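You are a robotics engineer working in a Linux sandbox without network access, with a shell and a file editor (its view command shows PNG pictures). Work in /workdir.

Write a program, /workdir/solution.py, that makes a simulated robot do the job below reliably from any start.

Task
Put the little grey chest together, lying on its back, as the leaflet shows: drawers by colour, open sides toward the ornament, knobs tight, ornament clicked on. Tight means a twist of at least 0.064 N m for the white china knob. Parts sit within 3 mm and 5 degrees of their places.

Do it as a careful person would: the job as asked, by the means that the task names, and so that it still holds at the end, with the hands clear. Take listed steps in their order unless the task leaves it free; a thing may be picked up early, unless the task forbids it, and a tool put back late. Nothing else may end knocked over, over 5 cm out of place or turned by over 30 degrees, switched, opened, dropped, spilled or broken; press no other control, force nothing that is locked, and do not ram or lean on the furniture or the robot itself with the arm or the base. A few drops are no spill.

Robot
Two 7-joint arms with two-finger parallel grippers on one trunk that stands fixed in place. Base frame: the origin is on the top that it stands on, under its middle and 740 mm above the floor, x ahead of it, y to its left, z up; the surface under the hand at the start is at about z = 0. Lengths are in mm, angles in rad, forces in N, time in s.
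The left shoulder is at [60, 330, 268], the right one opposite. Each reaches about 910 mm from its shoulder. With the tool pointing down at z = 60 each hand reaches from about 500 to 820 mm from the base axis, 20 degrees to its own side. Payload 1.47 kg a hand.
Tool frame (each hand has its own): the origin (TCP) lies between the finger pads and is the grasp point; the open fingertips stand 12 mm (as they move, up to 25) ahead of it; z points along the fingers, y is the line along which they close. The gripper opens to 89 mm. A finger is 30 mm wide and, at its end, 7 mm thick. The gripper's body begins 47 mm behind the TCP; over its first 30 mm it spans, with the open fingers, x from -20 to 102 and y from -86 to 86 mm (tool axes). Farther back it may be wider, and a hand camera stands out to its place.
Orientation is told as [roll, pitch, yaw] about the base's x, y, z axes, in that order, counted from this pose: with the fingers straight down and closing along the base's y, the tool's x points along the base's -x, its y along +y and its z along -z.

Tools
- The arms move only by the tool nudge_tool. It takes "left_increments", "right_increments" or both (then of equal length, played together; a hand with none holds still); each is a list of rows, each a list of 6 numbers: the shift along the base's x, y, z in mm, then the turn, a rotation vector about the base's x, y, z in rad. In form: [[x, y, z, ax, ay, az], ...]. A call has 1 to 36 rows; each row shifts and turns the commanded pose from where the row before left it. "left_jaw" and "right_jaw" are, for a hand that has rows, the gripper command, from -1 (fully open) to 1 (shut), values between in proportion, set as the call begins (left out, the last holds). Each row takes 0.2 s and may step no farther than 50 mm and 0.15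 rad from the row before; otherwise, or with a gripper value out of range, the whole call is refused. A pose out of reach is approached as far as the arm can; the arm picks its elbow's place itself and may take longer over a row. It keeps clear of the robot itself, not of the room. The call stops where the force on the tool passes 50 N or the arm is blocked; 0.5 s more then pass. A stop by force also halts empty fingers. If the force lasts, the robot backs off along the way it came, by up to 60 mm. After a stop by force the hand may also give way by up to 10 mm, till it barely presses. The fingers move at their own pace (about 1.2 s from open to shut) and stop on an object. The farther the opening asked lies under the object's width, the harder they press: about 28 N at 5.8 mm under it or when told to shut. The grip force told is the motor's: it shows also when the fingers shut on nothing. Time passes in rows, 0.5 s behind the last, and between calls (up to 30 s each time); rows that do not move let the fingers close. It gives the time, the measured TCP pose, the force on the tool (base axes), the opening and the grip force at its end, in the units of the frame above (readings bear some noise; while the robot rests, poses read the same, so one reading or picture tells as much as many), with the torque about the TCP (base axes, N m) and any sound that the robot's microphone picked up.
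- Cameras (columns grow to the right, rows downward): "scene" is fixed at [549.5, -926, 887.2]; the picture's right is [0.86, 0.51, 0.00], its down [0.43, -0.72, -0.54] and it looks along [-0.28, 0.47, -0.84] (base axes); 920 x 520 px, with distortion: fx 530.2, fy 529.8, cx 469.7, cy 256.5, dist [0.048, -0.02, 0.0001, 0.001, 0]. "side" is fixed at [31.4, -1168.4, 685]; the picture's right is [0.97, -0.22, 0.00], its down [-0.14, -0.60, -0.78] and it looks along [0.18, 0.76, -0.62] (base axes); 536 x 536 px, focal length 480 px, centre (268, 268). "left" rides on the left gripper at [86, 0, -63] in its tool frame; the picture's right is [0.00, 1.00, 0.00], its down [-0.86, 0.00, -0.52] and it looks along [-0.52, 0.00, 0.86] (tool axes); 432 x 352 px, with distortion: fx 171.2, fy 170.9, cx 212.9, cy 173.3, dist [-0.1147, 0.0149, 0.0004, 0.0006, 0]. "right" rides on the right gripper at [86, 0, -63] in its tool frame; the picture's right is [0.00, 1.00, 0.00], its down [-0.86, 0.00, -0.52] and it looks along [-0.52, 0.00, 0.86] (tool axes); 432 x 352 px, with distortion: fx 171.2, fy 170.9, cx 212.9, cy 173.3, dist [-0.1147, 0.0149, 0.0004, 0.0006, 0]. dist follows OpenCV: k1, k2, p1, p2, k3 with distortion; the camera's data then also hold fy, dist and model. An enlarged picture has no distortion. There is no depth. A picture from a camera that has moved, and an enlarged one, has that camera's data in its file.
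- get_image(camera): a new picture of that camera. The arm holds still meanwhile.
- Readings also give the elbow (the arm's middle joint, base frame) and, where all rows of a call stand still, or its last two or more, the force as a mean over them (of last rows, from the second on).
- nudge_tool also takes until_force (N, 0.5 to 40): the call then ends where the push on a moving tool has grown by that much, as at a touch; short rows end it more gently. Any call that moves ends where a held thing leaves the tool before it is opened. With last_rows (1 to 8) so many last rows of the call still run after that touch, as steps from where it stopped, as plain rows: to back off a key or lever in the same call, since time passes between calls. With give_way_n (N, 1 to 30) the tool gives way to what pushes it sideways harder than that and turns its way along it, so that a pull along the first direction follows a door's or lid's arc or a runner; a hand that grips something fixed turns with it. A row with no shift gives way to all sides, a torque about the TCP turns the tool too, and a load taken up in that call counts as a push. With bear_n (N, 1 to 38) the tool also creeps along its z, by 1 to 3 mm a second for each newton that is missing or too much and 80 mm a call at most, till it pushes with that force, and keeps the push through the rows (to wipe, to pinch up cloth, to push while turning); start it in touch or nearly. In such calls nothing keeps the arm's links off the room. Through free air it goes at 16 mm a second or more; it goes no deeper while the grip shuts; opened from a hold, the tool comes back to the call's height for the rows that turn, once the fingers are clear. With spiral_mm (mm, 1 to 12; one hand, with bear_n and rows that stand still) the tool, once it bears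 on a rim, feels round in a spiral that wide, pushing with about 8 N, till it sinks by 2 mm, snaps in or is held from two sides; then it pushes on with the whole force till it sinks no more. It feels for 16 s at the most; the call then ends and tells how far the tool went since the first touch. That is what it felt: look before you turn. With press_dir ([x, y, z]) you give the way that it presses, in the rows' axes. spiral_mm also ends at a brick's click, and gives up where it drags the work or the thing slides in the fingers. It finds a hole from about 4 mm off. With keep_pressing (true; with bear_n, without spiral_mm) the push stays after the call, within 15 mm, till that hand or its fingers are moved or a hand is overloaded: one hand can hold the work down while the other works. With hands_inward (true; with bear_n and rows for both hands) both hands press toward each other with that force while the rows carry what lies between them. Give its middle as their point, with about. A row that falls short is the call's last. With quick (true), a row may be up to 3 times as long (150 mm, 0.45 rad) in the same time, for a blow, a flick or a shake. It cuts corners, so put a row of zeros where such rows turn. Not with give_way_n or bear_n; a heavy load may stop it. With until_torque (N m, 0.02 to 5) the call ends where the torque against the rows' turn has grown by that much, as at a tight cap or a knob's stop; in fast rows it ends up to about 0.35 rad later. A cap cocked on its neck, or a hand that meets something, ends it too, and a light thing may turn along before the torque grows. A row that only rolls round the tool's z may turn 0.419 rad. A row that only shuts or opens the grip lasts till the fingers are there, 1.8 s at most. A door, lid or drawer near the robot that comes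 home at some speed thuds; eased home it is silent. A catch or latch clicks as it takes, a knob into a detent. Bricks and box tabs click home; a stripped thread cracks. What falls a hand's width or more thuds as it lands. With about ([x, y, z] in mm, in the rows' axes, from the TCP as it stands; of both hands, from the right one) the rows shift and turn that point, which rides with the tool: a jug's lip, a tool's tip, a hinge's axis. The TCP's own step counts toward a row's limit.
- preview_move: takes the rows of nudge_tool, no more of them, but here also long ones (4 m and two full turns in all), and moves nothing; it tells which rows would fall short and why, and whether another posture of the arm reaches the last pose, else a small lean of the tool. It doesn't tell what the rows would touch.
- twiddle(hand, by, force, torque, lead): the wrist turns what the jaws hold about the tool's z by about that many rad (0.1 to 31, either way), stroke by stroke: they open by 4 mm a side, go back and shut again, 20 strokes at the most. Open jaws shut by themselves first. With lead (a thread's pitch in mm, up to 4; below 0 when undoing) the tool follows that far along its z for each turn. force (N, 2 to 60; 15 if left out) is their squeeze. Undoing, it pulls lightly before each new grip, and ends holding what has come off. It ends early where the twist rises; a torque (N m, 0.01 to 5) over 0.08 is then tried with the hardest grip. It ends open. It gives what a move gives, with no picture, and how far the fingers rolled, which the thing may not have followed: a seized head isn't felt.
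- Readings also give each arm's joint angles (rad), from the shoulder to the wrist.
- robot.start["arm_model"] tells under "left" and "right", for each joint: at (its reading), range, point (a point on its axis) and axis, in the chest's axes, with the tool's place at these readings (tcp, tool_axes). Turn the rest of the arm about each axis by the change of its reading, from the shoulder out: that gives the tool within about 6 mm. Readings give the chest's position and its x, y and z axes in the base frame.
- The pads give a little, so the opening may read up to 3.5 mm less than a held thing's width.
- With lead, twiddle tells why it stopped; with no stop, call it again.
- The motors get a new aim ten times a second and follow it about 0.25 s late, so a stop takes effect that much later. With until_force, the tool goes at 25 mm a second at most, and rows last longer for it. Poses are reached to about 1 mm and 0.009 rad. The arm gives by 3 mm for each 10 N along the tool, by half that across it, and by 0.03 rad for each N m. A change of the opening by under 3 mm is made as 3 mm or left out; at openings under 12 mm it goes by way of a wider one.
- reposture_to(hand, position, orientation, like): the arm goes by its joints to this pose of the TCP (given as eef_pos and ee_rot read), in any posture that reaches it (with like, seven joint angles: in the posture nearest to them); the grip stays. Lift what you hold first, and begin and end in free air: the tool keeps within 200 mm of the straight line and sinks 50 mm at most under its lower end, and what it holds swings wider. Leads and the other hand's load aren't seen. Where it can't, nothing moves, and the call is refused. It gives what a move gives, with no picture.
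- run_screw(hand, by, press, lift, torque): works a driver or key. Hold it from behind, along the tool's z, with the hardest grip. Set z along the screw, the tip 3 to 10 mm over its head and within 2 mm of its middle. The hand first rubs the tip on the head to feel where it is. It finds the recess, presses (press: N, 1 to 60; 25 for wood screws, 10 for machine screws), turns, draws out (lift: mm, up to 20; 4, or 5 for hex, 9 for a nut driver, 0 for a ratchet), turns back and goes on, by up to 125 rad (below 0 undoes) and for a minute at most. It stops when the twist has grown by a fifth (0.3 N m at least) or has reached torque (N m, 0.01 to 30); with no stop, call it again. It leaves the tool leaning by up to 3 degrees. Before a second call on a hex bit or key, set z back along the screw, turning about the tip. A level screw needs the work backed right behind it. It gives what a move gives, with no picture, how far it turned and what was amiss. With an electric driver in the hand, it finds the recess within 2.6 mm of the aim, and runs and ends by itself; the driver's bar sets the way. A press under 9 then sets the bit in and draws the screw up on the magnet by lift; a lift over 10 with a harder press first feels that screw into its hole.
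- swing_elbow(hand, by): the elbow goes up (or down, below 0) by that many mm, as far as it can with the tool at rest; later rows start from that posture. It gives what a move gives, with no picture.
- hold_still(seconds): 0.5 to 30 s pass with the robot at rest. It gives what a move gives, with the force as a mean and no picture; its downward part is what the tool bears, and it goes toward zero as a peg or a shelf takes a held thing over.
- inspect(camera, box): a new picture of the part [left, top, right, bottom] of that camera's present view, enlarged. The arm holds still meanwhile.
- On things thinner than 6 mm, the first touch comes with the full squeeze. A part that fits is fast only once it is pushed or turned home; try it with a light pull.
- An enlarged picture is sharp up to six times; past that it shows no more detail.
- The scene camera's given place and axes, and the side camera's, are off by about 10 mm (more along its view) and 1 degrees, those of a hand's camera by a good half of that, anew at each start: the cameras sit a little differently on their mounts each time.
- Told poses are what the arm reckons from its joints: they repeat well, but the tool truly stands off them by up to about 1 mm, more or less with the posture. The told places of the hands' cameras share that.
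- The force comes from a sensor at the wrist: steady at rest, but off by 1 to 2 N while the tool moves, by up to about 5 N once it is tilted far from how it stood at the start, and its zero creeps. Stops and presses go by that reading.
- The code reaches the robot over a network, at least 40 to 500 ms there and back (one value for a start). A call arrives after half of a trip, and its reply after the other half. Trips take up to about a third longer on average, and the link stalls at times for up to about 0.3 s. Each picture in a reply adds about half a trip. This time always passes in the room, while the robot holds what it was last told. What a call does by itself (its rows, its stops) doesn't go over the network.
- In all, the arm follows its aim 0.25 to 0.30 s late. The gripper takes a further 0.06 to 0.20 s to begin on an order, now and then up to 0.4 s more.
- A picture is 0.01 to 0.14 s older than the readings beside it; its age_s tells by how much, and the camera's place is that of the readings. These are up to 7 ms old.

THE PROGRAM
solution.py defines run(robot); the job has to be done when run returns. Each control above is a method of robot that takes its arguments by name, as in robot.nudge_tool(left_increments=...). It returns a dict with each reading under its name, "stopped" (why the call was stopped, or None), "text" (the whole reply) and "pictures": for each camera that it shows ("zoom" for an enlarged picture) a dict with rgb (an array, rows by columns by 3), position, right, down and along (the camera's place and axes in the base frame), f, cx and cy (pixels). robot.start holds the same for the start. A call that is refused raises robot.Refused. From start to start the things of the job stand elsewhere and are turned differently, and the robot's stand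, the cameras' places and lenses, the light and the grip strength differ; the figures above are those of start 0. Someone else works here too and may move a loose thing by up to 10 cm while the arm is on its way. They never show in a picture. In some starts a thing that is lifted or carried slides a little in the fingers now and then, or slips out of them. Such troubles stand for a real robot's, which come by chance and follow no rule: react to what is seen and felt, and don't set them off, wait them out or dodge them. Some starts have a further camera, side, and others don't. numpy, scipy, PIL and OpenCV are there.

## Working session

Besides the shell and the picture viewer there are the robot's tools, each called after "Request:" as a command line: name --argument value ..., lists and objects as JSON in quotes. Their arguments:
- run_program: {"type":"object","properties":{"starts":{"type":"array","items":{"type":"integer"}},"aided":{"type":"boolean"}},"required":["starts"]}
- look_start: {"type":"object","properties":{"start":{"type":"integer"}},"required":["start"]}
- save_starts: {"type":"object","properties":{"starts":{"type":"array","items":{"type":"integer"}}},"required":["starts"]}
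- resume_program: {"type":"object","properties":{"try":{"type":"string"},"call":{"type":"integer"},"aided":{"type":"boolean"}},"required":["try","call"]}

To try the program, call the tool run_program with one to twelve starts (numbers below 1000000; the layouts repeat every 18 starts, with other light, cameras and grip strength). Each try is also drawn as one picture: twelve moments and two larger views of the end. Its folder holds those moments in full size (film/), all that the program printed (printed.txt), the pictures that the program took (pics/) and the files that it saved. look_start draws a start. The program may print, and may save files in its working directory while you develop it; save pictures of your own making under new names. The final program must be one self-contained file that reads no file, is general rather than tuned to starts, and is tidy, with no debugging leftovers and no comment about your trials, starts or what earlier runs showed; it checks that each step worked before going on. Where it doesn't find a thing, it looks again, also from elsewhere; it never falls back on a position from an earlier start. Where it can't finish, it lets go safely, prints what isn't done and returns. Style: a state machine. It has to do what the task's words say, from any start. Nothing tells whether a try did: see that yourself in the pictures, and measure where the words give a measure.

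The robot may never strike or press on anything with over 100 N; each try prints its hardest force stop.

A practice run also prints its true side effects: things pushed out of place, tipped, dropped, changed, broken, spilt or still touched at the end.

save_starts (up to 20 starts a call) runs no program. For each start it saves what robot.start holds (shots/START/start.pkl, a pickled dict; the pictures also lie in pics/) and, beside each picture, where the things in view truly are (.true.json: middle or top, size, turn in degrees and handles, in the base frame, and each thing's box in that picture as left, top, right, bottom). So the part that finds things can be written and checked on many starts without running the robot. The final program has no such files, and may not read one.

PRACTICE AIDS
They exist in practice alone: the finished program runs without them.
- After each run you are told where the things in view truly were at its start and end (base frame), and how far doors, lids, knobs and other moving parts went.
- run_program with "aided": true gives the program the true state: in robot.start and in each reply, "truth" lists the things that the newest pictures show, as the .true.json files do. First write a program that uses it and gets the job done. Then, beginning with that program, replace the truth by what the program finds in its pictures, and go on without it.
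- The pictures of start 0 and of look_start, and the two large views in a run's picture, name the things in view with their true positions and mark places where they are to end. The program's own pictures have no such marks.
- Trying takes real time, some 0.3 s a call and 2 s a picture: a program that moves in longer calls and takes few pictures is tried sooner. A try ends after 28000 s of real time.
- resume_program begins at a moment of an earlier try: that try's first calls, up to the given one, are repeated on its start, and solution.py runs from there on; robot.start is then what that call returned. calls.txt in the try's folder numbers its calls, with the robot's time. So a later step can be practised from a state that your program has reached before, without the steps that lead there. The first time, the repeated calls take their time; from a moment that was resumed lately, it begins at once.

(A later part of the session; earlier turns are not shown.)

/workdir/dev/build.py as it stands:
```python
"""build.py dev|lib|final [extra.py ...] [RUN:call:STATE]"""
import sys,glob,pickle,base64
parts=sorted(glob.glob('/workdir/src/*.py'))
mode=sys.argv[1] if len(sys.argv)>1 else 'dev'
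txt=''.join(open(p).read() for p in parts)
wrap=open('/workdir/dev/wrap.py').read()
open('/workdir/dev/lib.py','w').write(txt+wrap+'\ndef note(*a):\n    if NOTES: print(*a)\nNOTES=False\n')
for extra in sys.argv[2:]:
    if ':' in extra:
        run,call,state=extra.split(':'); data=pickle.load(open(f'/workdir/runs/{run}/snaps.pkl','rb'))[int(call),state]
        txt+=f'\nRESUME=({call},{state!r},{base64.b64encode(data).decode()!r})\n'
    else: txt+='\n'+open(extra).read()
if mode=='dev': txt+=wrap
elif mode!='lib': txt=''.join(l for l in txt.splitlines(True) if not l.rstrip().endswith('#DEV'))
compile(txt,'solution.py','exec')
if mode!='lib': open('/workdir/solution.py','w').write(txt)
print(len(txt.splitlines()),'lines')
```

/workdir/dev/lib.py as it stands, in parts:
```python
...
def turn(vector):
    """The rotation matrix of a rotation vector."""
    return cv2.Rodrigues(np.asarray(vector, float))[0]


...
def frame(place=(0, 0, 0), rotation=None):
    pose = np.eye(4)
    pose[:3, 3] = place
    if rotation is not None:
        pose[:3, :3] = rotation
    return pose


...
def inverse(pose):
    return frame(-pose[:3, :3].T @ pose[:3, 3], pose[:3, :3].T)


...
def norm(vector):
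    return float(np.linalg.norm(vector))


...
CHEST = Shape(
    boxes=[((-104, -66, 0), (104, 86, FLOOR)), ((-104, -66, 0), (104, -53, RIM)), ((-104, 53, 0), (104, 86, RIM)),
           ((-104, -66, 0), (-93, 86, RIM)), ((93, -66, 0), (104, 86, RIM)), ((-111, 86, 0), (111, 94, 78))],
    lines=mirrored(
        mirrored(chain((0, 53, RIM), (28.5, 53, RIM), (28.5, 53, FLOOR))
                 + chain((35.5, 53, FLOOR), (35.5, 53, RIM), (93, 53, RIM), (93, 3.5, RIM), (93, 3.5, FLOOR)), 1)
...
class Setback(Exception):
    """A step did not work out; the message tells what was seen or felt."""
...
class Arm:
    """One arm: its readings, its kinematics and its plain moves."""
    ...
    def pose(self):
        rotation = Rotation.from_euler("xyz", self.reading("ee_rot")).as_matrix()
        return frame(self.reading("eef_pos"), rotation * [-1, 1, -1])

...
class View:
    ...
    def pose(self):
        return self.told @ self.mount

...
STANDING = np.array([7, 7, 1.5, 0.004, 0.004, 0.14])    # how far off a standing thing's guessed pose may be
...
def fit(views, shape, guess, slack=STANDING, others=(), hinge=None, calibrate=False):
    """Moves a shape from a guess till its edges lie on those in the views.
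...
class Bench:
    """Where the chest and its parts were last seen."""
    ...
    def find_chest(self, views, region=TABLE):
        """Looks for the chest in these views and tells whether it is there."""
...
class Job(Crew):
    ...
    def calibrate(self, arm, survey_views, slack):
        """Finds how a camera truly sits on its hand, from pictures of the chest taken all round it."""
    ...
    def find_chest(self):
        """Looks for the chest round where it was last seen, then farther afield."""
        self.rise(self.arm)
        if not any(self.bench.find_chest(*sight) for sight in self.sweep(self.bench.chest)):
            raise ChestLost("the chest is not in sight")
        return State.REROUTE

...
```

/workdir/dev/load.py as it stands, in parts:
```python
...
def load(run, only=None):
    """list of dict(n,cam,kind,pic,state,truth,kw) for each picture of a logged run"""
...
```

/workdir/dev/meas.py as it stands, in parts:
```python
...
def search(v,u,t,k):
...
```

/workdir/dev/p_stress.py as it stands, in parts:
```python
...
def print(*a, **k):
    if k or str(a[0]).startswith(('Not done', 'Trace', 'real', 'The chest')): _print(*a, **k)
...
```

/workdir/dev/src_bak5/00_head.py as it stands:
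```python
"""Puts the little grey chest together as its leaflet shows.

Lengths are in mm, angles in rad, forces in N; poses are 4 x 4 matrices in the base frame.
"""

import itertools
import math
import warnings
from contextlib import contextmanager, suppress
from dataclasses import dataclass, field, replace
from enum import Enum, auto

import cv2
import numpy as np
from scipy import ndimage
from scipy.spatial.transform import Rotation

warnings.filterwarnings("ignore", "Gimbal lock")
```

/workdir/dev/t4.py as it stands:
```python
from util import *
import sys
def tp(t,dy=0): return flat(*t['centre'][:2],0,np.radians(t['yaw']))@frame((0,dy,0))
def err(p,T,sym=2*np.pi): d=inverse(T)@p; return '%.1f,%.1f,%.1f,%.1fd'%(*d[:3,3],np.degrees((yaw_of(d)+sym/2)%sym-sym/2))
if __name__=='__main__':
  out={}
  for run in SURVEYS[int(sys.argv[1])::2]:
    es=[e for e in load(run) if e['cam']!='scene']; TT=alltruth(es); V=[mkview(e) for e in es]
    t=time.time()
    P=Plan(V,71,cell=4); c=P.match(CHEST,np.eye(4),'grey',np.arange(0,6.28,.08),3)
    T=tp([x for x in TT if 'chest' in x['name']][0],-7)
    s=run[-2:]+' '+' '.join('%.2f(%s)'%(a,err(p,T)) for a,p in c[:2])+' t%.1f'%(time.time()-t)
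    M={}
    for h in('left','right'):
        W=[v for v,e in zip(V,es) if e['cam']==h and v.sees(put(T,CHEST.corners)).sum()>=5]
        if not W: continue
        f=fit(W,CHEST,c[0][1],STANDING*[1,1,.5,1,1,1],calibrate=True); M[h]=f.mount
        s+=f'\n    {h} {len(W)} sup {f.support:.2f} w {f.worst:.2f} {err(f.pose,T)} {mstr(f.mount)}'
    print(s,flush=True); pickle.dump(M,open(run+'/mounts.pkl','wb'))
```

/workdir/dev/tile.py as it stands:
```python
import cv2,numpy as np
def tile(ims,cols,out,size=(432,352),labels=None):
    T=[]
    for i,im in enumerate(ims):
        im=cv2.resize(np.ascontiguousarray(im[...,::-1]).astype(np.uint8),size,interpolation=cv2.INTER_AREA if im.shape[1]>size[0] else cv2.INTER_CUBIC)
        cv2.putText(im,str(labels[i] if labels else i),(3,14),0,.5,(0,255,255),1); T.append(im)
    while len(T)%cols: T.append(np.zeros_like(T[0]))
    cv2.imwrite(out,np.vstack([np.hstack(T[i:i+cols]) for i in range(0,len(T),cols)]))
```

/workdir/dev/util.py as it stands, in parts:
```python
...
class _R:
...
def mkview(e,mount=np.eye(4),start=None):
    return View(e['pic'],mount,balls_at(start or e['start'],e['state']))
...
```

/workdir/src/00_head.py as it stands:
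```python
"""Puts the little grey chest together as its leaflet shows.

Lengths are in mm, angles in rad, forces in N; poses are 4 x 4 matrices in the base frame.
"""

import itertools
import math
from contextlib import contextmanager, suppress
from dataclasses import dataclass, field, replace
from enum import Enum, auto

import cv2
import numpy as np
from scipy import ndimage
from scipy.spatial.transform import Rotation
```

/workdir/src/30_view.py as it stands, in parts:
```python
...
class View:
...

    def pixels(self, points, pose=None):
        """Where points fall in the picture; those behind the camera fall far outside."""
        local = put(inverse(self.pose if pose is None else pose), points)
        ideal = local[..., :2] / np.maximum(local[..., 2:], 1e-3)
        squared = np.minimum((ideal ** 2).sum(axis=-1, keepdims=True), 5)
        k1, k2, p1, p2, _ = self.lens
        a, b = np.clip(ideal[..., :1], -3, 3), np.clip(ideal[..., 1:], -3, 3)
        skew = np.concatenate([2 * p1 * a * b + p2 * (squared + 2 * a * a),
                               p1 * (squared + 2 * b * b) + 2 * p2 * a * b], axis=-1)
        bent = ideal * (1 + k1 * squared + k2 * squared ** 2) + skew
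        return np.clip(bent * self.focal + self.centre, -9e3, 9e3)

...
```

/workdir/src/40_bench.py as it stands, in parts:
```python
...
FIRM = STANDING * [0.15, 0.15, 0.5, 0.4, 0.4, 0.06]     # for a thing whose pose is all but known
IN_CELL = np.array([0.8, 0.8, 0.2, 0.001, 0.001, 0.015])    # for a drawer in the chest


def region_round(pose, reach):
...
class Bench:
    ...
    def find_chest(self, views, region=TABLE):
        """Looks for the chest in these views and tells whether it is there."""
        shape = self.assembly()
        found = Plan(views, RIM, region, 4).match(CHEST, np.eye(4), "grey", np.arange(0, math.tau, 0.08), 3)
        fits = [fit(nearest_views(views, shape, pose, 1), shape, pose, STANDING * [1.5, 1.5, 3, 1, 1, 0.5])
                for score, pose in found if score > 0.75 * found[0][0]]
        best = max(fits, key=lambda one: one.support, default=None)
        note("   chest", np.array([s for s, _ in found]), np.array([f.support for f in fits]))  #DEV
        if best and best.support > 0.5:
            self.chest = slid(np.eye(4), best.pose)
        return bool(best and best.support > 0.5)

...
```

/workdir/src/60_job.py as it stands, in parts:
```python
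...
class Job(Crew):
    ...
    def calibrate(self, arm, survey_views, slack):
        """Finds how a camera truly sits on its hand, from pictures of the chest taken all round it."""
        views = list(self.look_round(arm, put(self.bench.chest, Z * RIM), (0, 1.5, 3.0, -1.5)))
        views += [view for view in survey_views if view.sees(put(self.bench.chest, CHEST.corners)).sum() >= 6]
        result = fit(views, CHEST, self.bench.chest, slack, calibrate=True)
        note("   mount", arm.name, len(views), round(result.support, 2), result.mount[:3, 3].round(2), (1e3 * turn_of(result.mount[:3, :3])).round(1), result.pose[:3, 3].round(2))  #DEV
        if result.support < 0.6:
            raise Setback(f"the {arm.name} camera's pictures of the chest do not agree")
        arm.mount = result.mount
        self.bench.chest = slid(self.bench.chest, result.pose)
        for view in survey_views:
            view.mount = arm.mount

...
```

View /workdir/runs/029_start89/film.png

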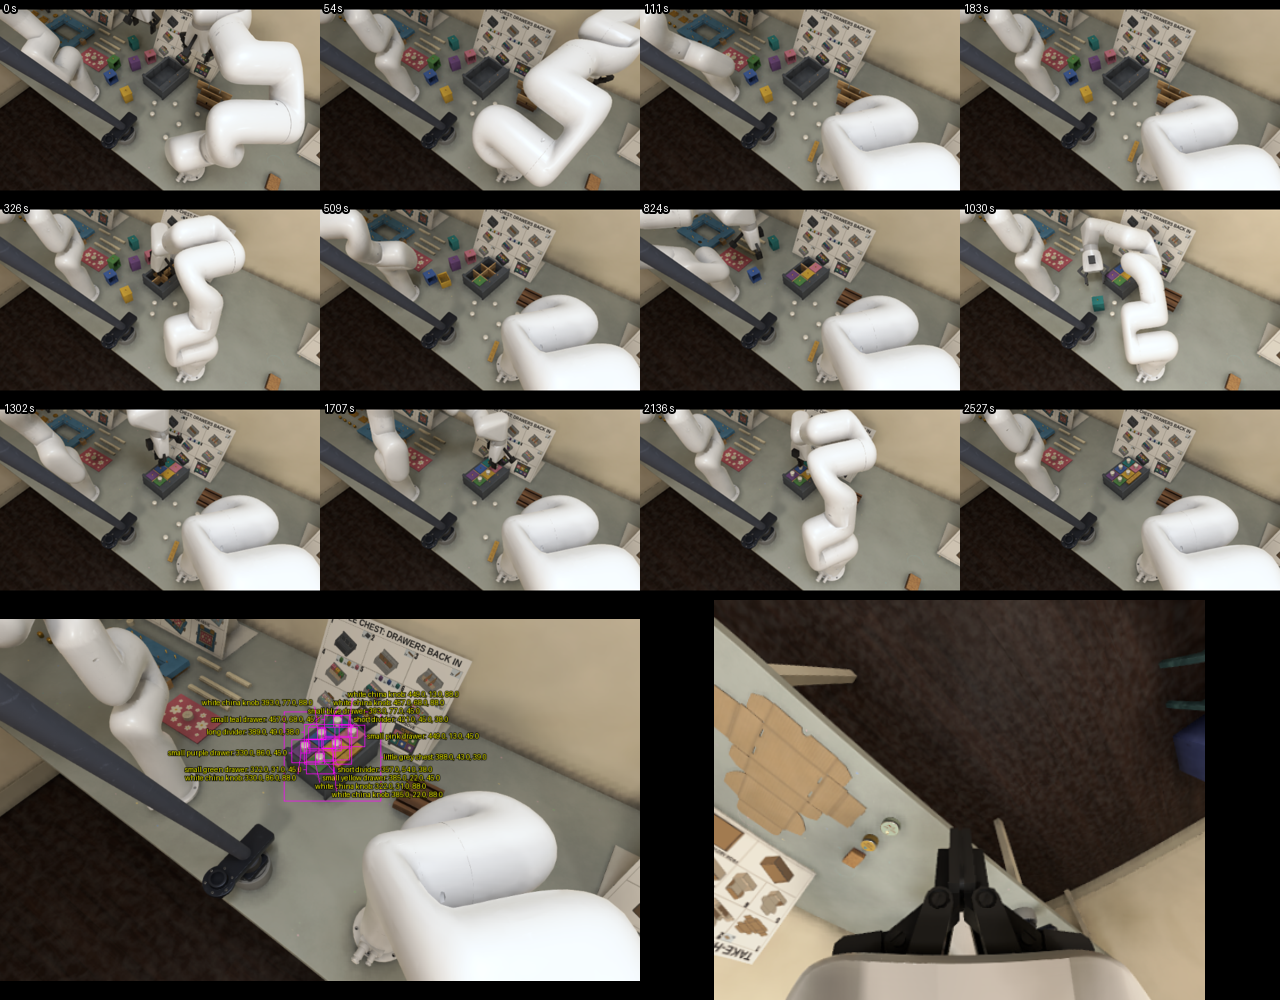

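```bash
cd /workdir; cat dev/util.py dev/benches.py dev/wrap.py | cut -c1-220; grep -h "mount " runs/0{2[0-9]}_*/notes.txt | awk '{print $4}' | sort -n | uniq -c | tr '\n' ';'; echo; grep -H "^   chest \[" runs/02[2-9]_*/notes.txt | cut -c1-120
```

```text
from load import *
import lib
from lib import *
from tile import tile
import pickle,time
class _R:
    def __init__(s,st): s.start=st
def arms_at(start,state):
    A=[Arm(_R(start),n) for n in('left','right')]
    for a in A: a.reply=state
    return A
def balls_at(start,state): return np.vstack([a.body() for a in arms_at(start,state)])
def mkview(e,mount=np.eye(4),start=None):
    return View(e['pic'],mount,balls_at(start or e['start'],e['state']))
def draw(v,items,k=2,others=(),crop=None):
    im=cv2.resize(np.clip(v.image,0,255).astype(np.uint8),None,fx=k,fy=k,interpolation=cv2.INTER_CUBIC)
    allu=[]
    for shape,pose in items:
        E=Edges(v,v.pose,shape,pose,[o for o in others if o[1] is not pose],pose)
        if not len(E.pixels): continue
        o,c=E.nearest(.8); ok=(c>.25)&(abs(o)<2.5*np.hypot(.35,.12*E.scale)); allu.append(E.pixels)
        for u,g in zip(E.pixels,ok): cv2.circle(im,tuple(int(x) for x in ((u+.5)*k-.5)*16),20,(0,255,0) if g else (255,0,0),-1,cv2.LINE_AA,4)
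    if crop and allu:
        u=np.vstack(allu)*k; c=(u.min(0)+u.max(0))/2; h=max((u.max(0)-u.min(0)).max()/2+15,60)
        im=cv2.getRectSubPix(im,(int(h*2.45),int(h*2)),tuple(c))
    return im
def pstr(T): return f'{T[:3,3].round(2)} rot {Rotation.from_matrix(T[:3,:3]).as_euler("xyz").round(4)}'
def mstr(M): return f'{M[:3,3].round(2)} {(turn_of(M[:3,:3])*1e3).round(1)}'
from t5 import *
from util import _R
def bench_of(run):
    B=Bench([np.array([60,330,0.]),np.array([60,-330,0.])]); B.chest,poses,B.rack,B.floor_plan,B.bare,start=pickle.load(open(run+'/bench.pkl','rb'))
    for p,q in zip(B.parts,poses): p.pose=q
    arms=[Arm(_R(start),n) for n in('left','right')]
    return B,arms,Planner(arms,B),start


# ---- dev only: call log ----
import json as _json, time as _time, traceback as _tb, pickle as _pk, io as _io, base64 as _b64, zlib as _zl
np.set_printoptions(suppress=True, linewidth=250, precision=3, legacy='1.25') if np.__version__ >= '2' else np.set_printoptions(suppress=True, linewidth=250, precision=3)
class _Logged:
    def __init__(s, robot):
        s._r = robot; s.start = robot.start; s.Refused = robot.Refused; s._f = open('log.jsonl', 'w'); s._n = 0; s._ok = 0; s.clock = robot.start['clock']
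        s._t0 = _time.time(); s.truth = robot.start.get('truth'); s._put('start', {}, robot.start, 0); s._notes = open('notes.txt', 'w'); s._snaps = {}
    def _put(s, name, kw, r, dt):
        d = {k: v for k, v in r.items() if k not in ('pictures',)}
        d['pictures'] = {c: {k: v for k, v in p.items() if k != 'rgb'} for c, p in (r.get('pictures') or {}).items()}
        if r.get('truth'): s.truth = r['truth']
        s.clock = r.get('clock', s.clock)
        s._f.write(_json.dumps(dict(n=s._n, name=name, kw=kw, reply=d, dt=round(dt, 2), t=round(_time.time() - s._t0, 1)), default=lambda o: o.tolist() if hasattr(o, 'tolist') else str(o)) + '\n'); s._f.flush()
    def __getattr__(s, name):
        def call(**kw):
            t = _time.time(); s._n += 1
            try: r = getattr(s._r, name)(**kw)
            except s.Refused as e:
                s._put(name, kw, {'refused': str(e)}, _time.time() - t); raise
            s._ok += 1; s._put(name, kw, r, _time.time() - t); return r
        return call
def note(*a): print(*a, file=LOG._notes, flush=True)
def _consts(): return {k: v for k, v in globals().items() if isinstance(v, (Kind, Shape))}
def _freeze(job):
    names = {id(v): k for k, v in _consts().items()}
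    class P(_pk.Pickler):
        def persistent_id(s, o):
            if id(o) in names: return names[id(o)]
            if o is job.robot: return 'robot'
            if isinstance(o, (View, BaseException)) or (isinstance(o, dict) and 'rgb' in o): return 'none'
            if isinstance(o, type) and globals().get(o.__name__) is o: return 'class ' + o.__name__
    f = _io.BytesIO(); P(f).dump(job.__dict__); return _zl.compress(f.getvalue())
def _thaw(data, robot):
    class U(_pk.Unpickler):
        def persistent_load(s, k): return robot if k == 'robot' else None if k == 'none' else globals()[k.split()[-1]]
    return U(_io.BytesIO(_zl.decompress(data))).load()
def snapshot(job, state):
    note(f"[{LOG.clock:.0f}s n{LOG._n} c{LOG._ok} r{_time.time() - LOG._t0:.0f}] {state.name}", job.part.name if job.part else "")
    LOG._snaps[LOG._ok, state.name] = _freeze(job)
    _pk.dump(LOG._snaps, open('snaps.pkl', 'wb'))
_run = globals().get('_run', run)
def run(robot):
    global LOG
    LOG = _Logged(robot)
    try:
        if 'RESUME' in globals():
            LOG._ok = RESUME[0]; job = Job(LOG); job.__dict__.update(_thaw(_b64.b64decode(RESUME[2]), LOG))
            for arm in job.arms: arm.reply = robot.start if 'left_eef_pos' in robot.start else arm.reply
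            globals().get('probe', lambda job, state: job.run(state))(job, State[RESUME[1]])
        else: _run(LOG)
    except Exception: print(_tb.format_exc()); note(_tb.format_exc())

runs/022_start41/notes.txt:   chest [0.568 0.502 0.277] [0.841 0.648]
runs/022_start43/notes.txt:   chest [0.574 0.498 0.278] [0.768 0.49 ]
runs/022_start44/notes.txt:   chest [0.578 0.51  0.259] [0.792 0.458]
runs/022_start45/notes.txt:   chest [0.594 0.51  0.269] [0.887 0.638]
runs/022_start47/notes.txt:   chest [0.522 0.473 0.271] [0.612 0.593]
runs/022_start49/notes.txt:   chest [0.579 0.484 0.299] [0.852 0.654]
runs/022_start50/notes.txt:   chest [0.572 0.518 0.269] [0.858 0.504]
runs/022_start51/notes.txt:   chest [0.568 0.493 0.318] [0.79  0.566]
runs/023_start0/notes.txt:   chest [0.538 0.464 0.377] [0.675 0.568]
runs/023_start12/notes.txt:   chest [0.566 0.515 0.298] [0.852 0.482]
runs/023_start13/notes.txt:   chest [0.517 0.514 0.458] [0.843 0.837 0.636]
runs/023_start16/notes.txt:   chest [0.639 0.551 0.312] [0.854 0.629]
runs/023_start3/notes.txt:   chest [0.627 0.52  0.291] [0.837 0.645]
runs/023_start5/notes.txt:   chest [0.613 0.525 0.285] [0.818 0.575]
runs/023_start7/notes.txt:   chest [0.583 0.522 0.232] [0.862 0.538]
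runs/023_start9/notes.txt:   chest [0.642 0.542 0.305] [0.875 0.698]
runs/024_start1/notes.txt:   chest [0.553 0.48  0.382] [0.815 0.657]
runs/024_start10/notes.txt:   chest [0.57  0.485 0.261] [0.848 0.577]
runs/024_start11/notes.txt:   chest [0.527 0.486 0.278] [0.855 0.653]
runs/024_start14/notes.txt:   chest [0.546 0.471 0.32 ] [0.533 0.523]
runs/024_start2/notes.txt:   chest [0.51  0.461 0.286] [0.794 0.641]
runs/024_start4/notes.txt:   chest [0.581 0.507 0.265] [0.865 0.552]
runs/024_start6/notes.txt:   chest [0.606 0.527 0.363] [0.819 0.675]
runs/024_start8/notes.txt:   chest [0.608 0.527 0.364] [0.87 0.55]
runs/025_start1/notes.txt:   chest [0.554 0.48  0.382] [0.833 0.656]
runs/025_start10/notes.txt:   chest [0.569 0.484 0.263] [0.825 0.547]
runs/025_start11/notes.txt:   chest [0.527 0.486 0.276] [0.87  0.655]
runs/025_start14/notes.txt:   chest [0.546 0.468 0.32 ] [0.554 0.48 ]
runs/025_start15/notes.txt:   chest [0.676 0.567 0.354] [0.877 0.616]
runs/025_start2/notes.txt:   chest [0.508 0.287 0.261] [0.783]
runs/025_start4/notes.txt:   chest [0.585 0.511 0.269] [0.863 0.546]
runs/025_start8/notes.txt:   chest [0.607 0.527 0.362] [0.835 0.634]
runs/026_start54/notes.txt:   chest [0.543 0.479 0.361] [0.886 0.496]
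runs/026_start55/notes.txt:   chest [0.602 0.527 0.29 ] [0.825 0.645]
runs/026_start56/notes.txt:   chest [0.628 0.536 0.309] [0.762 0.624]
runs/026_start57/notes.txt:   chest [0.531 0.454 0.285] [0.887 0.653]
runs/026_start58/notes.txt:   chest [0.606 0.503 0.285] [0.838 0.549]
runs/026_start59/notes.txt:   chest [0.606 0.513 0.301] [0.835 0.597]
runs/026_start60/notes.txt:   chest [0.635 0.562 0.286] [0.792 0.646]
runs/026_start61/notes.txt:   chest [0.551 0.485 0.235] [0.838 0.619]
runs/026_start62/notes.txt:   chest [0.581 0.515 0.269] [0.857 0.555]
runs/026_start63/notes.txt:   chest [0.612 0.519 0.396] [0.894 0.626]
runs/026_start64/notes.txt:   chest [0.604 0.509 0.289] [0.837 0.667]
runs/026_start65/notes.txt:   chest [0.644 0.571 0.282] [0.565 0.523]
runs/027_start66/notes.txt:   chest [0.633 0.545 0.387] [0.846 0.631]
runs/027_start67/notes.txt:   chest [0.592 0.476 0.322] [0.889 0.701]
runs/027_start68/notes.txt:   chest [0.597 0.499 0.267] [0.861 0.54 ]
runs/027_start69/notes.txt:   chest [0.62  0.55  0.281] [0.767 0.628]
runs/027_start69/notes.txt:   chest [0.58  0.362 0.357] [0.815]
runs/027_start70/notes.txt:   chest [0.579 0.504 0.304] [0.881 0.486]
runs/027_start71/notes.txt:   chest [0.586 0.527 0.294] [0.877 0.647]
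runs/027_start73/notes.txt:   chest [0.609 0.513 0.355] [0.838 0.53 ]
runs/027_start75/notes.txt:   chest [0.579 0.497 0.285] [0.87  0.658]
runs/027_start81/notes.txt:   chest [0.571 0.498 0.271] [0.879 0.539]
runs/027_start82/notes.txt:   chest [0.585 0.507 0.273] [0.839 0.506]
runs/028_start0/notes.txt:   chest [0.535 0.46  0.373] [0.667 0.663]
runs/028_start12/notes.txt:   chest [0.562 0.511 0.3  ] [0.867 0.459]
runs/028_start13/notes.txt:   chest [0.516 0.513 0.46 ] [0.871 0.871 0.654]
runs/028_start3/notes.txt:   chest [0.627 0.522 0.288] [0.845 0.653]
runs/028_start5/notes.txt:   chest [0.614 0.524 0.286] [0.82  0.604]
runs/028_start6/notes.txt:   chest [0.606 0.523 0.363] [0.813 0.668]
runs/028_start7/notes.txt:   chest [0.583 0.52  0.232] [0.885 0.531]
runs/028_start9/notes.txt:   chest [0.642 0.543 0.3  ] [0.895 0.667]
runs/029_start83/notes.txt:   chest [0.576 0.524 0.271] [0.522 0.572]
runs/029_start83/notes.txt:   chest [0.581 0.526 0.273] [0.782 0.611]
runs/029_start84/notes.txt:   chest [0.569 0.494 0.25 ] [0.563 0.452]
runs/029_start85/notes.txt:   chest [0.571 0.466 0.302] [0.792 0.624]
runs/029_start86/notes.txt:   chest [0.591 0.502 0.258] [0.78  0.567]
runs/029_start87/notes.txt:   chest [0.625 0.53  0.35 ] [0.917 0.676]
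runs/029_start88/notes.txt:   chest [0.593 0.524 0.315] [0.873 0.622]
runs/029_start89/notes.txt:   chest [0.522 0.471 0.244] [0.633 0.53 ]
runs/029_start89/notes.txt:   chest [0.523 0.468 0.263] [0.614 0.521]
runs/029_start90/notes.txt:   chest [0.594 0.514 0.386] [0.901 0.707]
runs/029_start91/notes.txt:   chest [0.581 0.281 0.203] [0.634]
runs/029_start92/notes.txt:   chest [0.547 0.465 0.272] [0.805 0.637]grep: runs/0{2[0-9]}_*/notes.txt: No such file or directory
```

```bash
cd /workdir; cat dev/load.py | cut -c1-220; sed -n 1,30p dev/t5.py | cut -c1-220; cat runs/02[2-9]_*/notes.txt | grep "^   mount " | awk '{print $4}' | sort -n | uniq -c | tr -s ' ' | tr '\n' ';'; echo;  cat runs/02[6-9]_*/notes.txt | grep "^   mount " | cut -c1-100 | head -n 90
```

```text
import sys,json,glob,re,os; sys.path.insert(0,'/workdir/dev')
import numpy as np, cv2
from scipy.spatial.transform import Rotation
def load(run, only=None):
    """list of dict(n,cam,kind,pic,state,truth,kw) for each picture of a logged run"""
    files=sorted([f for f in glob.glob(run+'/pics/*.png') if not os.path.basename(f).startswith('000_')],key=lambda f:int(os.path.basename(f).split('_')[0]))
    out=[];state=None;i=0
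    for l in open(run+'/log.jsonl'):
        d=json.loads(l);r=d['reply']
        if d['name']=='start': start=r; state=r; continue
        if 'left_eef_pos' in r: state=r
        for c,p in (r.get('pictures') or {}).items():
            if i>=len(files): break
            f=files[i];i+=1
            e=dict(n=d['n'],cam=d['kw']['camera'],kind=c,state=state,truth=r.get('truth'),kw=d['kw'],file=f,start=start,pic=dict(p))
            if only is None or only(e): e['pic']['rgb']=cv2.imread(f)[...,::-1].copy(); out.append(e)
    return out
def toolpose(state,h):
    T=np.eye(4);T[:3,:3]=Rotation.from_euler('xyz',state[h+'_ee_rot']).as_matrix()*[-1,1,-1];T[:3,3]=state[h+'_eef_pos'];return T
SURVEYS=sorted(glob.glob('/workdir/runs/01[45]_start*'),key=lambda s:int(s.split('start')[1]))
def alltruth(es):
    T={}
    for e in es:
        for t in e['truth'] or []: T[(t['name'],round(t['centre'][0]/9),round(t['centre'][1]/9))]=t
    return list(T.values())
from util import *
from t4 import tp,err
import sys
def near(TT,word,p):
    c=[t for t in TT if word in t['name']]
    t=min(c,key=lambda t:np.hypot(*(np.array(t['centre'][:2])-p[:2,3])))
    return t,np.hypot(*(np.array(t['centre'][:2])-p[:2,3]))
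def views(run):
    es=[e for e in load(run) if e['cam']!='scene']; M=pickle.load(open(run+'/mounts.pkl','rb'))
    return es,[mkview(e,M[e['cam']]) for e in es],alltruth(es)
def best(V,p,n=3):
    c=p[:3,3]+[0,0,20]
    W=[v for v in V if v.sees(c[None],15)[0]]
    return sorted(W,key=lambda v:norm(v.pose[:3,3]-c))[:n]
if __name__=='__main__':
  for run in SURVEYS[int(sys.argv[1])::2]:
    es,V,TT=views(run); t=time.time(); s=run[-2:]
    P=Plan(V,70)
    for col in ['pink','yellow','green','teal','blue','purple']:
        c=P.match(DRAWER,np.eye(4),col,np.arange(0,3.14,.13),2)
        if not c: s+=f' {col} NONE'; continue
        tt,d=near(TT,col,c[0][1])
        fs=[fit(best(V,c[0][1]),DRAWER,c[0][1]@flat(0,0,0,k*np.pi/2)) for k in range(4)]; fs.sort(key=lambda f:-f.evidence)
        e=wrap(yaw_of(fs[0].pose)-np.radians(tt['yaw']))
        s+=f' {col[:2]} {c[0][0]:.2f}/{c[1][0] if len(c)>1 else 0:.2f} s{fs[0].support:.2f}/{fs[1].support:.2f}'+(f' BAD{d:.0f}' if d>6 else '')+(f' YAW{e:.2f}' if abs(e)>.1 else '')
    P=Plan(V,22); c=P.match(KNOB,np.eye(4),'white',[0],9); s+='\n   kn'
    for a,p in c:
        tt,d=near(TT,'knob',p); f=fit(best(V,p),KNOB,p); s+=f' {a:.2f}({f.support:.2f})'+('x' if d>6 else '')
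    P=Plan(V,74)
    for sh,w in((LONG_DIVIDER,'long'),(SHORT_DIVIDER,'short')):
 1 0.48; 1 0.56; 1 0.76; 6 0.78; 2 0.79; 5 0.8; 8 0.81; 12 0.82; 20 0.83; 23 0.84; 25 0.85; 18 0.86; 13 0.87; 9 0.88; 2 0.89;
   mount right 9 0.85 [-0.96  1.69 12.69] [-3.1 -6.4  5.4] [ 372.49 -372.94   -0.03]
   mount left 6 0.85 [ -5.14   0.99 -10.31] [-5.2 -3.6 -7.6] [ 372.55 -371.86    0.16]
   mount left 8 0.83 [-1.11  3.95  2.09] [ 0.9 -2.8 -5.7] [289.46 203.65  -0.07]
   mount right 6 0.86 [-0.47  1.23  3.87] [ 1.8 -4.3 10.1] [289.7  204.82  -0.11]
   mount left 9 0.76 [-0.17 -5.24 -7.92] [-4.2  3.2 -1.8] [288.25 209.68  -0.21]
   mount right 6 0.8 [ 5.6  -2.22 -0.27] [7.3 4.9 1. ] [288.42 209.18   0.09]
   mount left 9 0.84 [ 6.03 -1.52  4.85] [ 6.9  7.1 -4.4] [270.52 200.8   -0.09]
   mount right 6 0.86 [ 6.91 -5.37 -4.28] [-2.7 11.7  8.2] [271.06 200.68  -0.04]
   mount right 9 0.8 [ 3.34 -2.98  2.35] [ 8.7 -1.2  6.1] [ 323.64 -252.01   -0.08]
   mount left 6 0.84 [-5.68 -2.95 -2.79] [  2.3   2.5 -13.4] [ 322.44 -251.87   -0.01]
   mount left 7 0.86 [-1.53  0.34  3.47] [ 0.2 -9.2  8.1] [289.79  27.97  -0.02]
   mount right 7 0.85 [  9.67   3.16 -11.08] [ 0.6 -3.7  3.8] [289.93  27.57  -0.06]
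   mount right 9 0.83 [ 0.02  0.4  -3.54] [6.4 4.5 5.3] [ 322.96 -400.09    0.04]
   mount left 4 0.89 [ 3.26 -2.08  6.37] [-10.3 -10.4   8.9] [ 321.43 -399.6    -0.03]
   mount left 8 0.85 [2.31 4.73 9.44] [-1.3  6.4  9.9] [352.86 123.52   0.1 ]
   mount right 6 0.85 [ 3.47 -3.74  6.57] [-8.9  1.9 -1.6] [352.56 124.39   0.03]
   mount right 9 0.84 [-2.41  2.81 -3.86] [ 5.9 -2.5 -0.4] [ 323.83 -244.2    -0.07]
   mount left 6 0.81 [-3.    3.1  -8.42] [-10.5  11.6   6.4] [ 323.5  -244.52   -0.03]
   mount right 7 0.84 [ 5.1  -3.4   3.64] [-8.4  0.8  3.7] [310.29 -23.48  -0.08]
   mount left 7 0.85 [-0.17  3.03  5.34] [ 5.3 -2.2 -2.3] [309.38 -22.42  -0.07]
   mount left 7 0.84 [-2.27 -0.71 -7.14] [-2.8 -1.2 -0.8] [310.46  31.53  -0.03]
   mount right 7 0.83 [ 1.23 -5.64 -1.87] [-6.   7.7 -3.4] [310.51  33.02   0.01]
   mount left 8 0.82 [ -4.52  -1.83 -15.  ] [-0.8  4.9  0.1] [320.26  85.92   0.  ]
   mount right 7 0.87 [ 3.89 -0.41 -2.28] [ 0.3  4.  -6.1] [319.46  85.29  -0.03]
   mount left 8 0.83 [4.24 1.42 6.59] [ 2.5 -1.7  6.8] [349.31 101.09  -0.12]
   mount right 6 0.85 [-1.55 -3.65  6.89] [-0.   7.6 -5. ] [350.2  101.33  -0.02]
   mount right 9 0.86 [ 0.87  0.63 -0.26] [-0.7 -3.2 -8.5] [ 262.41 -243.01    0.05]
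   mount left 6 0.88 [3.77 3.86 7.43] [-0.3  4.3 -2.2] [ 262.46 -243.67   -0.07]
   mount left 9 0.83 [  0.32   1.19 -11.62] [3.2 3.5 4.5] [327.47 218.36  -0.04]
   mount right 6 0.82 [-1.21 -1.25 -1.27] [-4.5  4.7  1.1] [327.09 219.38  -0.13]
   mount right 8 0.78 [-0.09 -1.23  0.31] [ 0.6 -1.2 -0.3] [305.9  -66.12  -0.1 ]
   mount left 7 0.86 [ 2.94 -3.7  -4.49] [ 2.5  9.7 11.4] [306.52 -65.33  -0.  ]
   mount right 9 0.86 [  1.21   0.07 -11.5 ] [ 6.4 -0.5 -2.3] [ 357.54 -275.54    0.02]
   mount left 6 0.87 [2.83 1.44 6.03] [ -2.7 -12.3  10.3] [ 357.98 -274.03   -0.01]
   mount left 8 0.86 [ 3.53 -1.53 -1.97] [-9.5  2.6  8.2] [388.55  48.99   0.01]
   mount right 7 0.84 [ 2.33 -3.71 -2.28] [ 2.6 -3.1  7.2] [389.07  48.43  -0.14]
   mount left 8 0.86 [  2.14  -1.89 -10.11] [-4.6  0.9 -3.9] [289.   203.4   -0.05]
   mount right 6 0.86 [-0.11  0.31  1.02] [ 1.1 -5.3  1. ] [288.95 202.4   -0.08]
   mount left 9 0.84 [-2.66  3.22 -6.74] [ -0.4  -9.9 -12.4] [270.93 200.85  -0.1 ]
   mount right 6 0.84 [-1.25  0.42 -0.41] [ 0.5  0.5 -0.7] [271.36 200.73  -0.18]
   mount right 7 0.85 [0.23 5.83 0.57] [-3.5  8.1 -2.7] [309.93 -23.99  -0.27]
   mount left 7 0.79 [0.89 0.79 5.69] [4.5 0.2 9.5] [309.06 -22.43  -0.18]
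   mount left 7 0.85 [-2.19 -0.52 13.  ] [-9.7  0.3  7.6] [310.56  32.22  -0.05]
   mount right 7 0.84 [3.3  1.72 2.47] [  7.5 -11.2  -5.2] [309.45  31.17  -0.11]
   mount right 9 0.86 [-2.   -2.81 10.43] [-0.5  0.3  4.8] [ 371.78 -372.25    0.  ]
   mount left 6 0.88 [ 2.23 -1.93  1.94] [3.5 7.7 7.2] [ 373.26 -372.17   -0.01]
   mount left 8 0.83 [ 1.53  0.44 -6.39] [-19.   -0.1  -0.9] [349.79 101.77  -0.15]
   mount right 6 0.87 [ 2.41 -0.68  0.3 ] [ 3.7 -6.9  0.1] [350.2  101.9    0.05]
   mount right 9 0.84 [  0.19  -3.28 -10.49] [7.  5.5 2.5] [ 262.95 -244.33    0.01]
   mount left 6 0.88 [ 1.26  6.34 -5.68] [-9.3 -4.9  1.8] [ 263.34 -243.96   -0.08]
   mount left 9 0.84 [-0.1  -0.59 -5.76] [ 1.5  4.9 -8.4] [270.79 200.21  -0.07]
   mount right 6 0.82 [ 0.06 -1.    6.05] [ 0.4  7.  -0.8] [270.79 199.72  -0.2 ]
   mount left 7 0.83 [-1.16  3.52  2.59] [0.9 2.5 7.2] [290.51  26.85   0.07]
   mount right 7 0.83 [-7.69  3.92 -5.47] [ -4.1   7.2 -10.4] [288.89  27.07  -0.  ]
   mount right 9 0.85 [ 1.06 -1.42  3.39] [-18.   -6.5   1.3] [ 320.83 -398.98   -0.09]
   mount left 4 0.87 [-0.21  4.37  6.49] [-2.3 -2.2  6.3] [ 321.41 -399.28    0.  ]
   mount left 8 0.88 [-0.78 -4.3  -5.22] [ 0.9 -8.   4.1] [353.29 123.54   0.04]
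   mount right 6 0.86 [ -0.34  -6.53 -15.72] [5.5 2.2 8.2] [353.57 123.85  -0.03]
   mount right 7 0.84 [-0.25 -3.29  2.87] [-10.2   1.5  -4.9] [309.39 -23.48  -0.01]
   mount left 7 0.82 [ 0.28  0.88 -0.72] [-2.9  0.5  3.6] [309.49 -22.92  -0.15]
   mount left 8 0.48 [ -3.88  -2.67 -13.08] [ 1.  -2.9 -3.6] [319.02  53.83   0.06]
   mount left 8 0.81 [ -3.78  -4.52 -12.89] [-4.  -2.8 -2.7] [320.08  85.73   0.13]
   mount right 7 0.88 [ 0.68  3.13 -5.76] [-7.2  9.7 -2.6] [319.81  85.28  -0.1 ]
   mount left 8 0.83 [  1.08  -0.95 -15.15] [ 2.   8.7 -5.5] [348.6  101.2   -0.15]
   mount right 6 0.85 [0.75 0.87 5.05] [-7.3 -2.1  3.2] [349.15 101.67   0.03]
   mount right 9 0.85 [2.11 0.47 3.  ] [-7.6  4.8  0.2] [ 263.57 -245.26    0.08]
   mount left 6 0.85 [ 1.74  5.51 -1.94] [5.4 0.4 0.9] [ 263.52 -244.62   -0.14]
   mount left 8 0.79 [-2.26 -1.91 -7.76] [ 0.9 -9.3 -7.6] [328.22 218.72  -0.03]
   mount right 6 0.86 [-1.4  -4.17 -0.2 ] [-3.9 -7.3  2.7] [327.52 219.19  -0.09]
   mount right 8 0.85 [-2.39 -5.99  8.17] [-3.8 -1.6  8.4] [307.57 -64.61   0.04]
   mount left 7 0.85 [ 4.27 -0.89 -1.97] [-3.  -3.6 -3.3] [306.92 -64.42  -0.15]
   mount right 9 0.89 [0.27 0.42 6.79] [-9.8 -2.6 -3.8] [ 358.55 -273.62   -0.04]
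   mount left 6 0.87 [0.65 4.   1.8 ] [-5.5  5.1 -0.6] [ 357.85 -274.19   -0.03]
   mount left 8 0.56 [ 2.16  9.08 -3.9 ] [  3.8   2.8 -18.5] [394.69  48.07  -0.28]
   mount left 8 0.88 [  2.13   8.84 -16.64] [-3.   2.7 -7.3] [388.91  50.03   0.03]
   mount right 7 0.87 [-2.15 -2.82 -6.28] [-1.2  2.3  7.7] [388.91  48.82  -0.11]
   mount right 9 0.83 [-1.74 -2.31  3.6 ] [-2.5  0.2 -4.7] [ 371.42 -372.6     0.05]
   mount left 6 0.85 [  1.77   2.33 -10.33] [-6.8  8.  -8.6] [ 371.77 -372.84    0.07]
   mount left 8 0.78 [-1.57 -7.28 -3.26] [ 3.7 -1.4  3.8] [288.66 203.3   -0.13]
   mount right 6 0.85 [ 6.22 -1.66  3.76] [ 0.2  0.2 13.8] [289.8  204.79   0.02]
   mount left 9 0.83 [  3.55  -0.51 -10.34] [-10.3  -4.9   5.5] [288.15 208.76  -0.05]
   mount right 6 0.85 [-5.21 -1.28 13.46] [-4.5 14.5  9.7] [289.14 208.21   0.04]
```

```bash
cd /workdir; cat > dev/t61.py <<'EOF'
"""survey robustness: synthetic mount errors on logged survey pictures"""
from util import *
from util import _R
import re
def survey_of(run):
    notes=open(run+'/notes.txt').read().splitlines()
    ms=[l for l in notes if l.startswith('   mount ')]
    if len(ms)!=2: return None
    nmax=int(re.search(r' n(\d+) ',[l for l in notes if l.endswith('NEXT ')][0]).group(1))
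    es=load(run,lambda e:e['n']<=nmax)
    M={}
    for l in ms:
        v=[np.array(x.split(),float) for x in re.findall(r'\[([^\]]*)\]',l)]
        M[l.split()[1]]=frame(v[0],turn(v[1]/1e3)); place=v[2]
    order=[l.split()[1] for l in ms]
    st=[e for e in es if abs(e['state'][e['cam']+'_eef_pos'][2]-330)<4]
    rd=[e for e in es if not any(e is s for s in st)]
    return st,rd,M,order,place
class J(Job):
    def __init__(s,start,rounds):
        s.robot=_R(start); s.arms=[Arm(s.robot,n) for n in('left','right')]; s.bench=Bench([a.base for a in s.arms]); s.rounds=rounds
    def look_round(s,arm,place,sides): return iter(s.rounds[arm.name])
if __name__=='__main__':
  k=int(sys.argv[1]); rng=np.random.default_rng(k+10*int(sys.argv[3]) if len(sys.argv)>3 else k); SZ=float(sys.argv[2])
  runs=sorted(glob.glob('/workdir/runs/02[679]_start*'))[k::2]; bad=0; n=0
  for run in runs:
    d=survey_of(run)
    if not d: continue
    st,rd,M,order,place=d; t=time.time()
    S={c:frame([*rng.normal(0,4.5,2),rng.choice([-1,1])*rng.uniform(SZ-8,SZ)],turn(rng.normal(0,.008,3))) for c in M}
    def mk(e):
        v=mkview(e,M[e['cam']]); v.told=v.pose@inverse(S[e['cam']]); v.mount=np.eye(4); return v
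    views={c:[mk(e) for e in st if e['cam']==c] for c in M}; job=J(st[0]['start'],{c:[mk(e) for e in rd if e['cam']==c] for c in M})
    out=[]; lib.note=lambda *a: out.append(a)
    res='ok'
    try:
        if not job.bench.find_chest(sum(views.values(),[])): raise Setback('no chest')
        A={a.name:a for a in job.arms}
        job.calibrate(A[order[0]],views[order[0]],STANDING*[1,1,.3,.3,.3,1])
        job.calibrate(A[order[1]],views[order[1]],np.array([.6,.6,.5,.002,.002,.003]))
        errs=[norm((A[c].mount-S[c])[:3,3]) for c in order]+[norm(job.bench.chest[:2,3]-place[:2])]
        res=('ok ' if max(errs)<1.2 else 'WRONG ')+str(np.round(errs,1))
    except Setback as e: res='FAIL '+str(e)
    n+=1; bad+=not res.startswith('ok')
    print(run[-11:],[round(S[c][2,3]) for c in order],res,[np.round(o[2],2).tolist() for o in out if o[0]=='   chest'],[o[3] for o in out if o[0]=='   mount'],f't{time.time()-t:.0f}',flush=True)
  print('bad',bad,'of',n)
EOF
cd dev; export OMP_NUM_THREADS=1 OPENBLAS_NUM_THREADS=1; (timeout 560 python t61.py 0 22 > /tmp/a0.txt 2>&1 &); timeout 560 python t61.py 1 22 > /tmp/a1.txt 2>&1; sleep 15; cat /tmp/a0.txt /tmp/a1.txt
```

```text
026_start54 [-14, -21] FAIL the left camera's pictures of the chest do not agree [[0.6, 0.58]] [0.85, 0.59] t3
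026_start56 [21, -19] FAIL the left camera's pictures of the chest do not agree [[0.57, 0.52]] [0.45] t2
026_start58 [-19, 16] ok [0.1 0.  0. ] [[0.59, 0.52]] [0.81, 0.84] t3
026_start60 [-19, -15] ok [0.  0.6 0.2] [[0.58, 0.55]] [0.83, 0.9] t2
026_start62 [15, -16] ok [0.  0.1 0. ] [[0.64, 0.55]] [0.84, 0.81] t2
026_start64 [17, 18] FAIL the left camera's pictures of the chest do not agree [[0.85, 0.63, 0.65]] [0.54] t2
027_start66 [18, 21] ok [0.1 0.  0. ] [[0.84, 0.46]] [0.83, 0.85] t2
026_start55 [-22, -14] ok [0.1 0.  0. ] [[0.6, 0.58]] [0.83, 0.86] t3
Traceback (most recent call last):
  File "/workdir/dev/t61.py", line 27, in <module>
    d=survey_of(run)
  File "/workdir/dev/t61.py", line 9, in survey_of
    nmax=int(re.search(r' n(\d+) ',[l for l in notes if l.endswith('NEXT ')][0]).group(1))
                                   ~~~~~~~~~~~~~~~~~~~~~~~~~~~~~~~~~~~~~~~~~^^^
IndexError: list index out of range
```

```bash
cd /workdir; cp -r src dev/src_bak6; python - <<'EOF'
from dev.ed import *
sub('00_head.py','import itertools\n','import copy\nimport itertools\n')
sub('30_view.py','''    def pixels(self, points, pose=None):''','''    def advanced(self, by):
        """The same picture, taken to come from a camera that sits so many mm farther along its view."""
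        view = copy.copy(self)
        view.mount = self.mount @ frame(by * Z)
        return view

    def pixels(self, points, pose=None):''')
sub('40_bench.py','''# for a drawer in the chest
''','''# for a drawer in the chest
ADVANCES = (0, -8, 8, -16, 16)      # by how much a camera may sit ahead of its told place
''')
sub('40_bench.py','''        fits = [fit(nearest_views(views, shape, pose, 1), shape, pose, STANDING * [1.5, 1.5, 3, 1, 1, 0.5])
                for score, pose in found if score > 0.75 * found[0][0]]
''','''        fits = [fit([view.advanced(by)], shape, pose, STANDING * [1.5, 1.5, 3, 1, 1, 0.5])
                for score, pose in found if score > 0.75 * found[0][0]
                for view in nearest_views(views, shape, pose, 1) for by in ADVANCES]
''')
sub('60_job.py','''        result = fit(views, CHEST, self.bench.chest, slack, calibrate=True)
''','''        result = max((fit([view.advanced(by) for view in views], CHEST, self.bench.chest, slack, calibrate=True)
                      for by in ADVANCES), key=lambda one: one.support)
''')
EOF
sed -i "s/    if len(ms)!=2: return None/    if len(ms)!=2 or not any(l.endswith('NEXT ') for l in notes): return None/" dev/t61.py
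python dev/build.py lib; cd dev; export OMP_NUM_THREADS=1 OPENBLAS_NUM_THREADS=1; (timeout 560 python t61.py 0 22 > /tmp/a0.txt 2>&1 &); timeout 560 python t61.py 1 22 > /tmp/a1.txt 2>&1; sleep 25; cat /tmp/a0.txt /tmp/a1.txt
```

```text
2231 lines
026_start54 [-14, -21] ok [0. 0. 0.] [[0.6, 0.88, 0.6, 0.88, 0.59, 0.58, 0.69, 0.6, 0.69, 0.57]] [0.85, 0.85] t5
026_start56 [21, -19] ok [0.1 0.1 0. ] [[0.57, 0.61, 0.61, 0.56, 0.76, 0.52, 0.57, 0.5, 0.67, 0.71]] [0.76, 0.8] t5
026_start58 [-19, 16] ok [0.1 0.1 0. ] [[0.59, 0.64, 0.58, 0.83, 0.52, 0.52, 0.47, 0.47, 0.6, 0.37]] [0.81, 0.84] t5
026_start60 [-19, -15] ok [0.  0.7 0.2] [[0.58, 0.81, 0.58, 0.8, 0.5, 0.55, 0.64, 0.49, 0.66, 0.46]] [0.82, 0.91] t4
026_start62 [15, -16] ok [0.  0.1 0. ] [[0.64, 0.66, 0.85, 0.54, 0.85, 0.55, 0.59, 0.56, 0.59, 0.56]] [0.84, 0.82] t5
026_start64 [17, 18] ok [0.5 0.1 0. ] [[0.85, 0.71, 0.86, 0.6, 0.84, 0.63, 0.51, 0.65, 0.48, 0.65, 0.65, 0.67, 0.84, 0.67, 0.84]] [0.85, 0.83] t5
027_start66 [18, 21] ok [0. 0. 0.] [[0.84, 0.6, 0.84, 0.57, 0.84, 0.46, 0.52, 0.63, 0.51, 0.63]] [0.83, 0.85] t5
027_start68 [-22, 18] ok [0.2 0.1 0. ] [[0.63, 0.66, 0.63, 0.85, 0.59, 0.53, 0.54, 0.48, 0.61, 0.49]] [0.84, 0.82] t5
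027_start70 [21, -14] ok [0.2 0.  0. ] [[0.64, 0.65, 0.64, 0.62, 0.89, 0.6, 0.58, 0.59, 0.52, 0.61]] [0.86, 0.88] t5
027_start73 [17, -21] ok [0.4 0.1 0. ] [[0.84, 0.68, 0.83, 0.53, 0.83, 0.58, 0.66, 0.74, 0.68, 0.74]] [0.86, 0.86] t5
027_start81 [-16, 18] ok [0.1 0.1 0. ] [[0.87, 0.88, 0.57, 0.88, 0.57, 0.49, 0.75, 0.64, 0.75, 0.63]] [0.85, 0.79] t5
029_start85 [21, -19] ok [0. 0. 0.] [[0.61, 0.62, 0.87, 0.5, 0.87, 0.58, 0.57, 0.7, 0.47, 0.69]] [0.85, 0.84] t5
029_start87 [-17, -16] ok [0.1 0.1 0. ] [[0.63, 0.84, 0.64, 0.84, 0.54, 0.68, 0.68, 0.69, 0.69, 0.62]] [0.85, 0.85] t5
029_start91 [15, -20] ok [0.2 0.1 0. ] [[0.47, 0.44, 0.79, 0.44, 0.81, 0.48, 0.5, 0.64, 0.5, 0.63, 0.6, 0.6, 0.61, 0.6, 0.62]] [0.78, 0.85] t5
bad 0 of 14
026_start55 [-22, -14] ok [0. 0. 0.] [[0.6, 0.83, 0.55, 0.84, 0.52, 0.58, 0.54, 0.54, 0.64, 0.54]] [0.84, 0.86] t5
026_start59 [-15, -18] ok [0.1 0.  0. ] [[0.61, 0.82, 0.54, 0.82, 0.54, 0.56, 0.53, 0.55, 0.6, 0.56]] [0.86, 0.85] t5
026_start61 [22, -21] ok [0.1 0.2 0. ] [[0.65, 0.53, 0.65, 0.56, 0.84]] [0.85, 0.85] t5
026_start65 [19, 15] ok [0.1 0.  0. ] [[0.63, 0.66, 0.65, 0.65, 0.81, 0.61, 0.61, 0.6, 0.55, 0.61]] [0.83, 0.87] t5
027_start67 [-15, -14] ok [0. 0. 0.] [[0.61, 0.85, 0.58, 0.86, 0.52, 0.58, 0.58, 0.57, 0.68, 0.59]] [0.86, 0.88] t5
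027_start69 [20, 19] ok [0.1 0.  0. ] [[0.61, 0.61, 0.78, 0.65, 0.78, 0.6, 0.6, 0.57, 0.6, 0.59]] [0.78, 0.86] t5
027_start71 [-16, 15] ok [0.1 0.1 0. ] [[0.85, 0.85, 0.64, 0.85, 0.52, 0.5, 0.65, 0.52, 0.65, 0.35]] [0.87, 0.84] t5
027_start75 [16, -19] ok [0.  0.2 0. ] [[0.64, 0.66, 0.86, 0.62, 0.86, 0.57, 0.58, 0.57, 0.56, 0.66]] [0.84, 0.84] t5
027_start82 [16, 20] ok [0. 0. 0.] [[0.85, 0.61, 0.85, 0.6, 0.85, 0.49, 0.52, 0.63, 0.5, 0.46, 0.9, 0.65, 0.9, 0.66, 0.9]] [0.85, 0.84] t5
029_start84 [19, -15] WRONG [4.1 1.6 0.4] [[0.59, 0.64, 0.55, 0.86, 0.59, 0.57, 0.57, 0.55, 0.72, 0.54]] [0.76, 0.86] t5
029_start86 [-20, 18] ok [0. 0. 0.] [[0.53, 0.78, 0.54, 0.77, 0.54, 0.51, 0.59, 0.45, 0.51, 0.47]] [0.79, 0.86] t5
029_start88 [-16, 16] ok [0. 0. 0.] [[0.61, 0.85, 0.62, 0.86, 0.54, 0.59, 0.54, 0.58, 0.63, 0.47]] [0.89, 0.87] t5
029_start90 [22, -22] ok [0.1 0.  0. ] [[0.68, 0.62, 0.67, 0.63, 0.9, 0.56, 0.48, 0.56, 0.49, 0.65]] [0.83, 0.85] t5
029_start92 [17, -20] ok [0.1 0.1 0. ] [[0.65, 0.67, 0.82, 0.65, 0.81]] [0.83, 0.85] t5
bad 1 of 14
```

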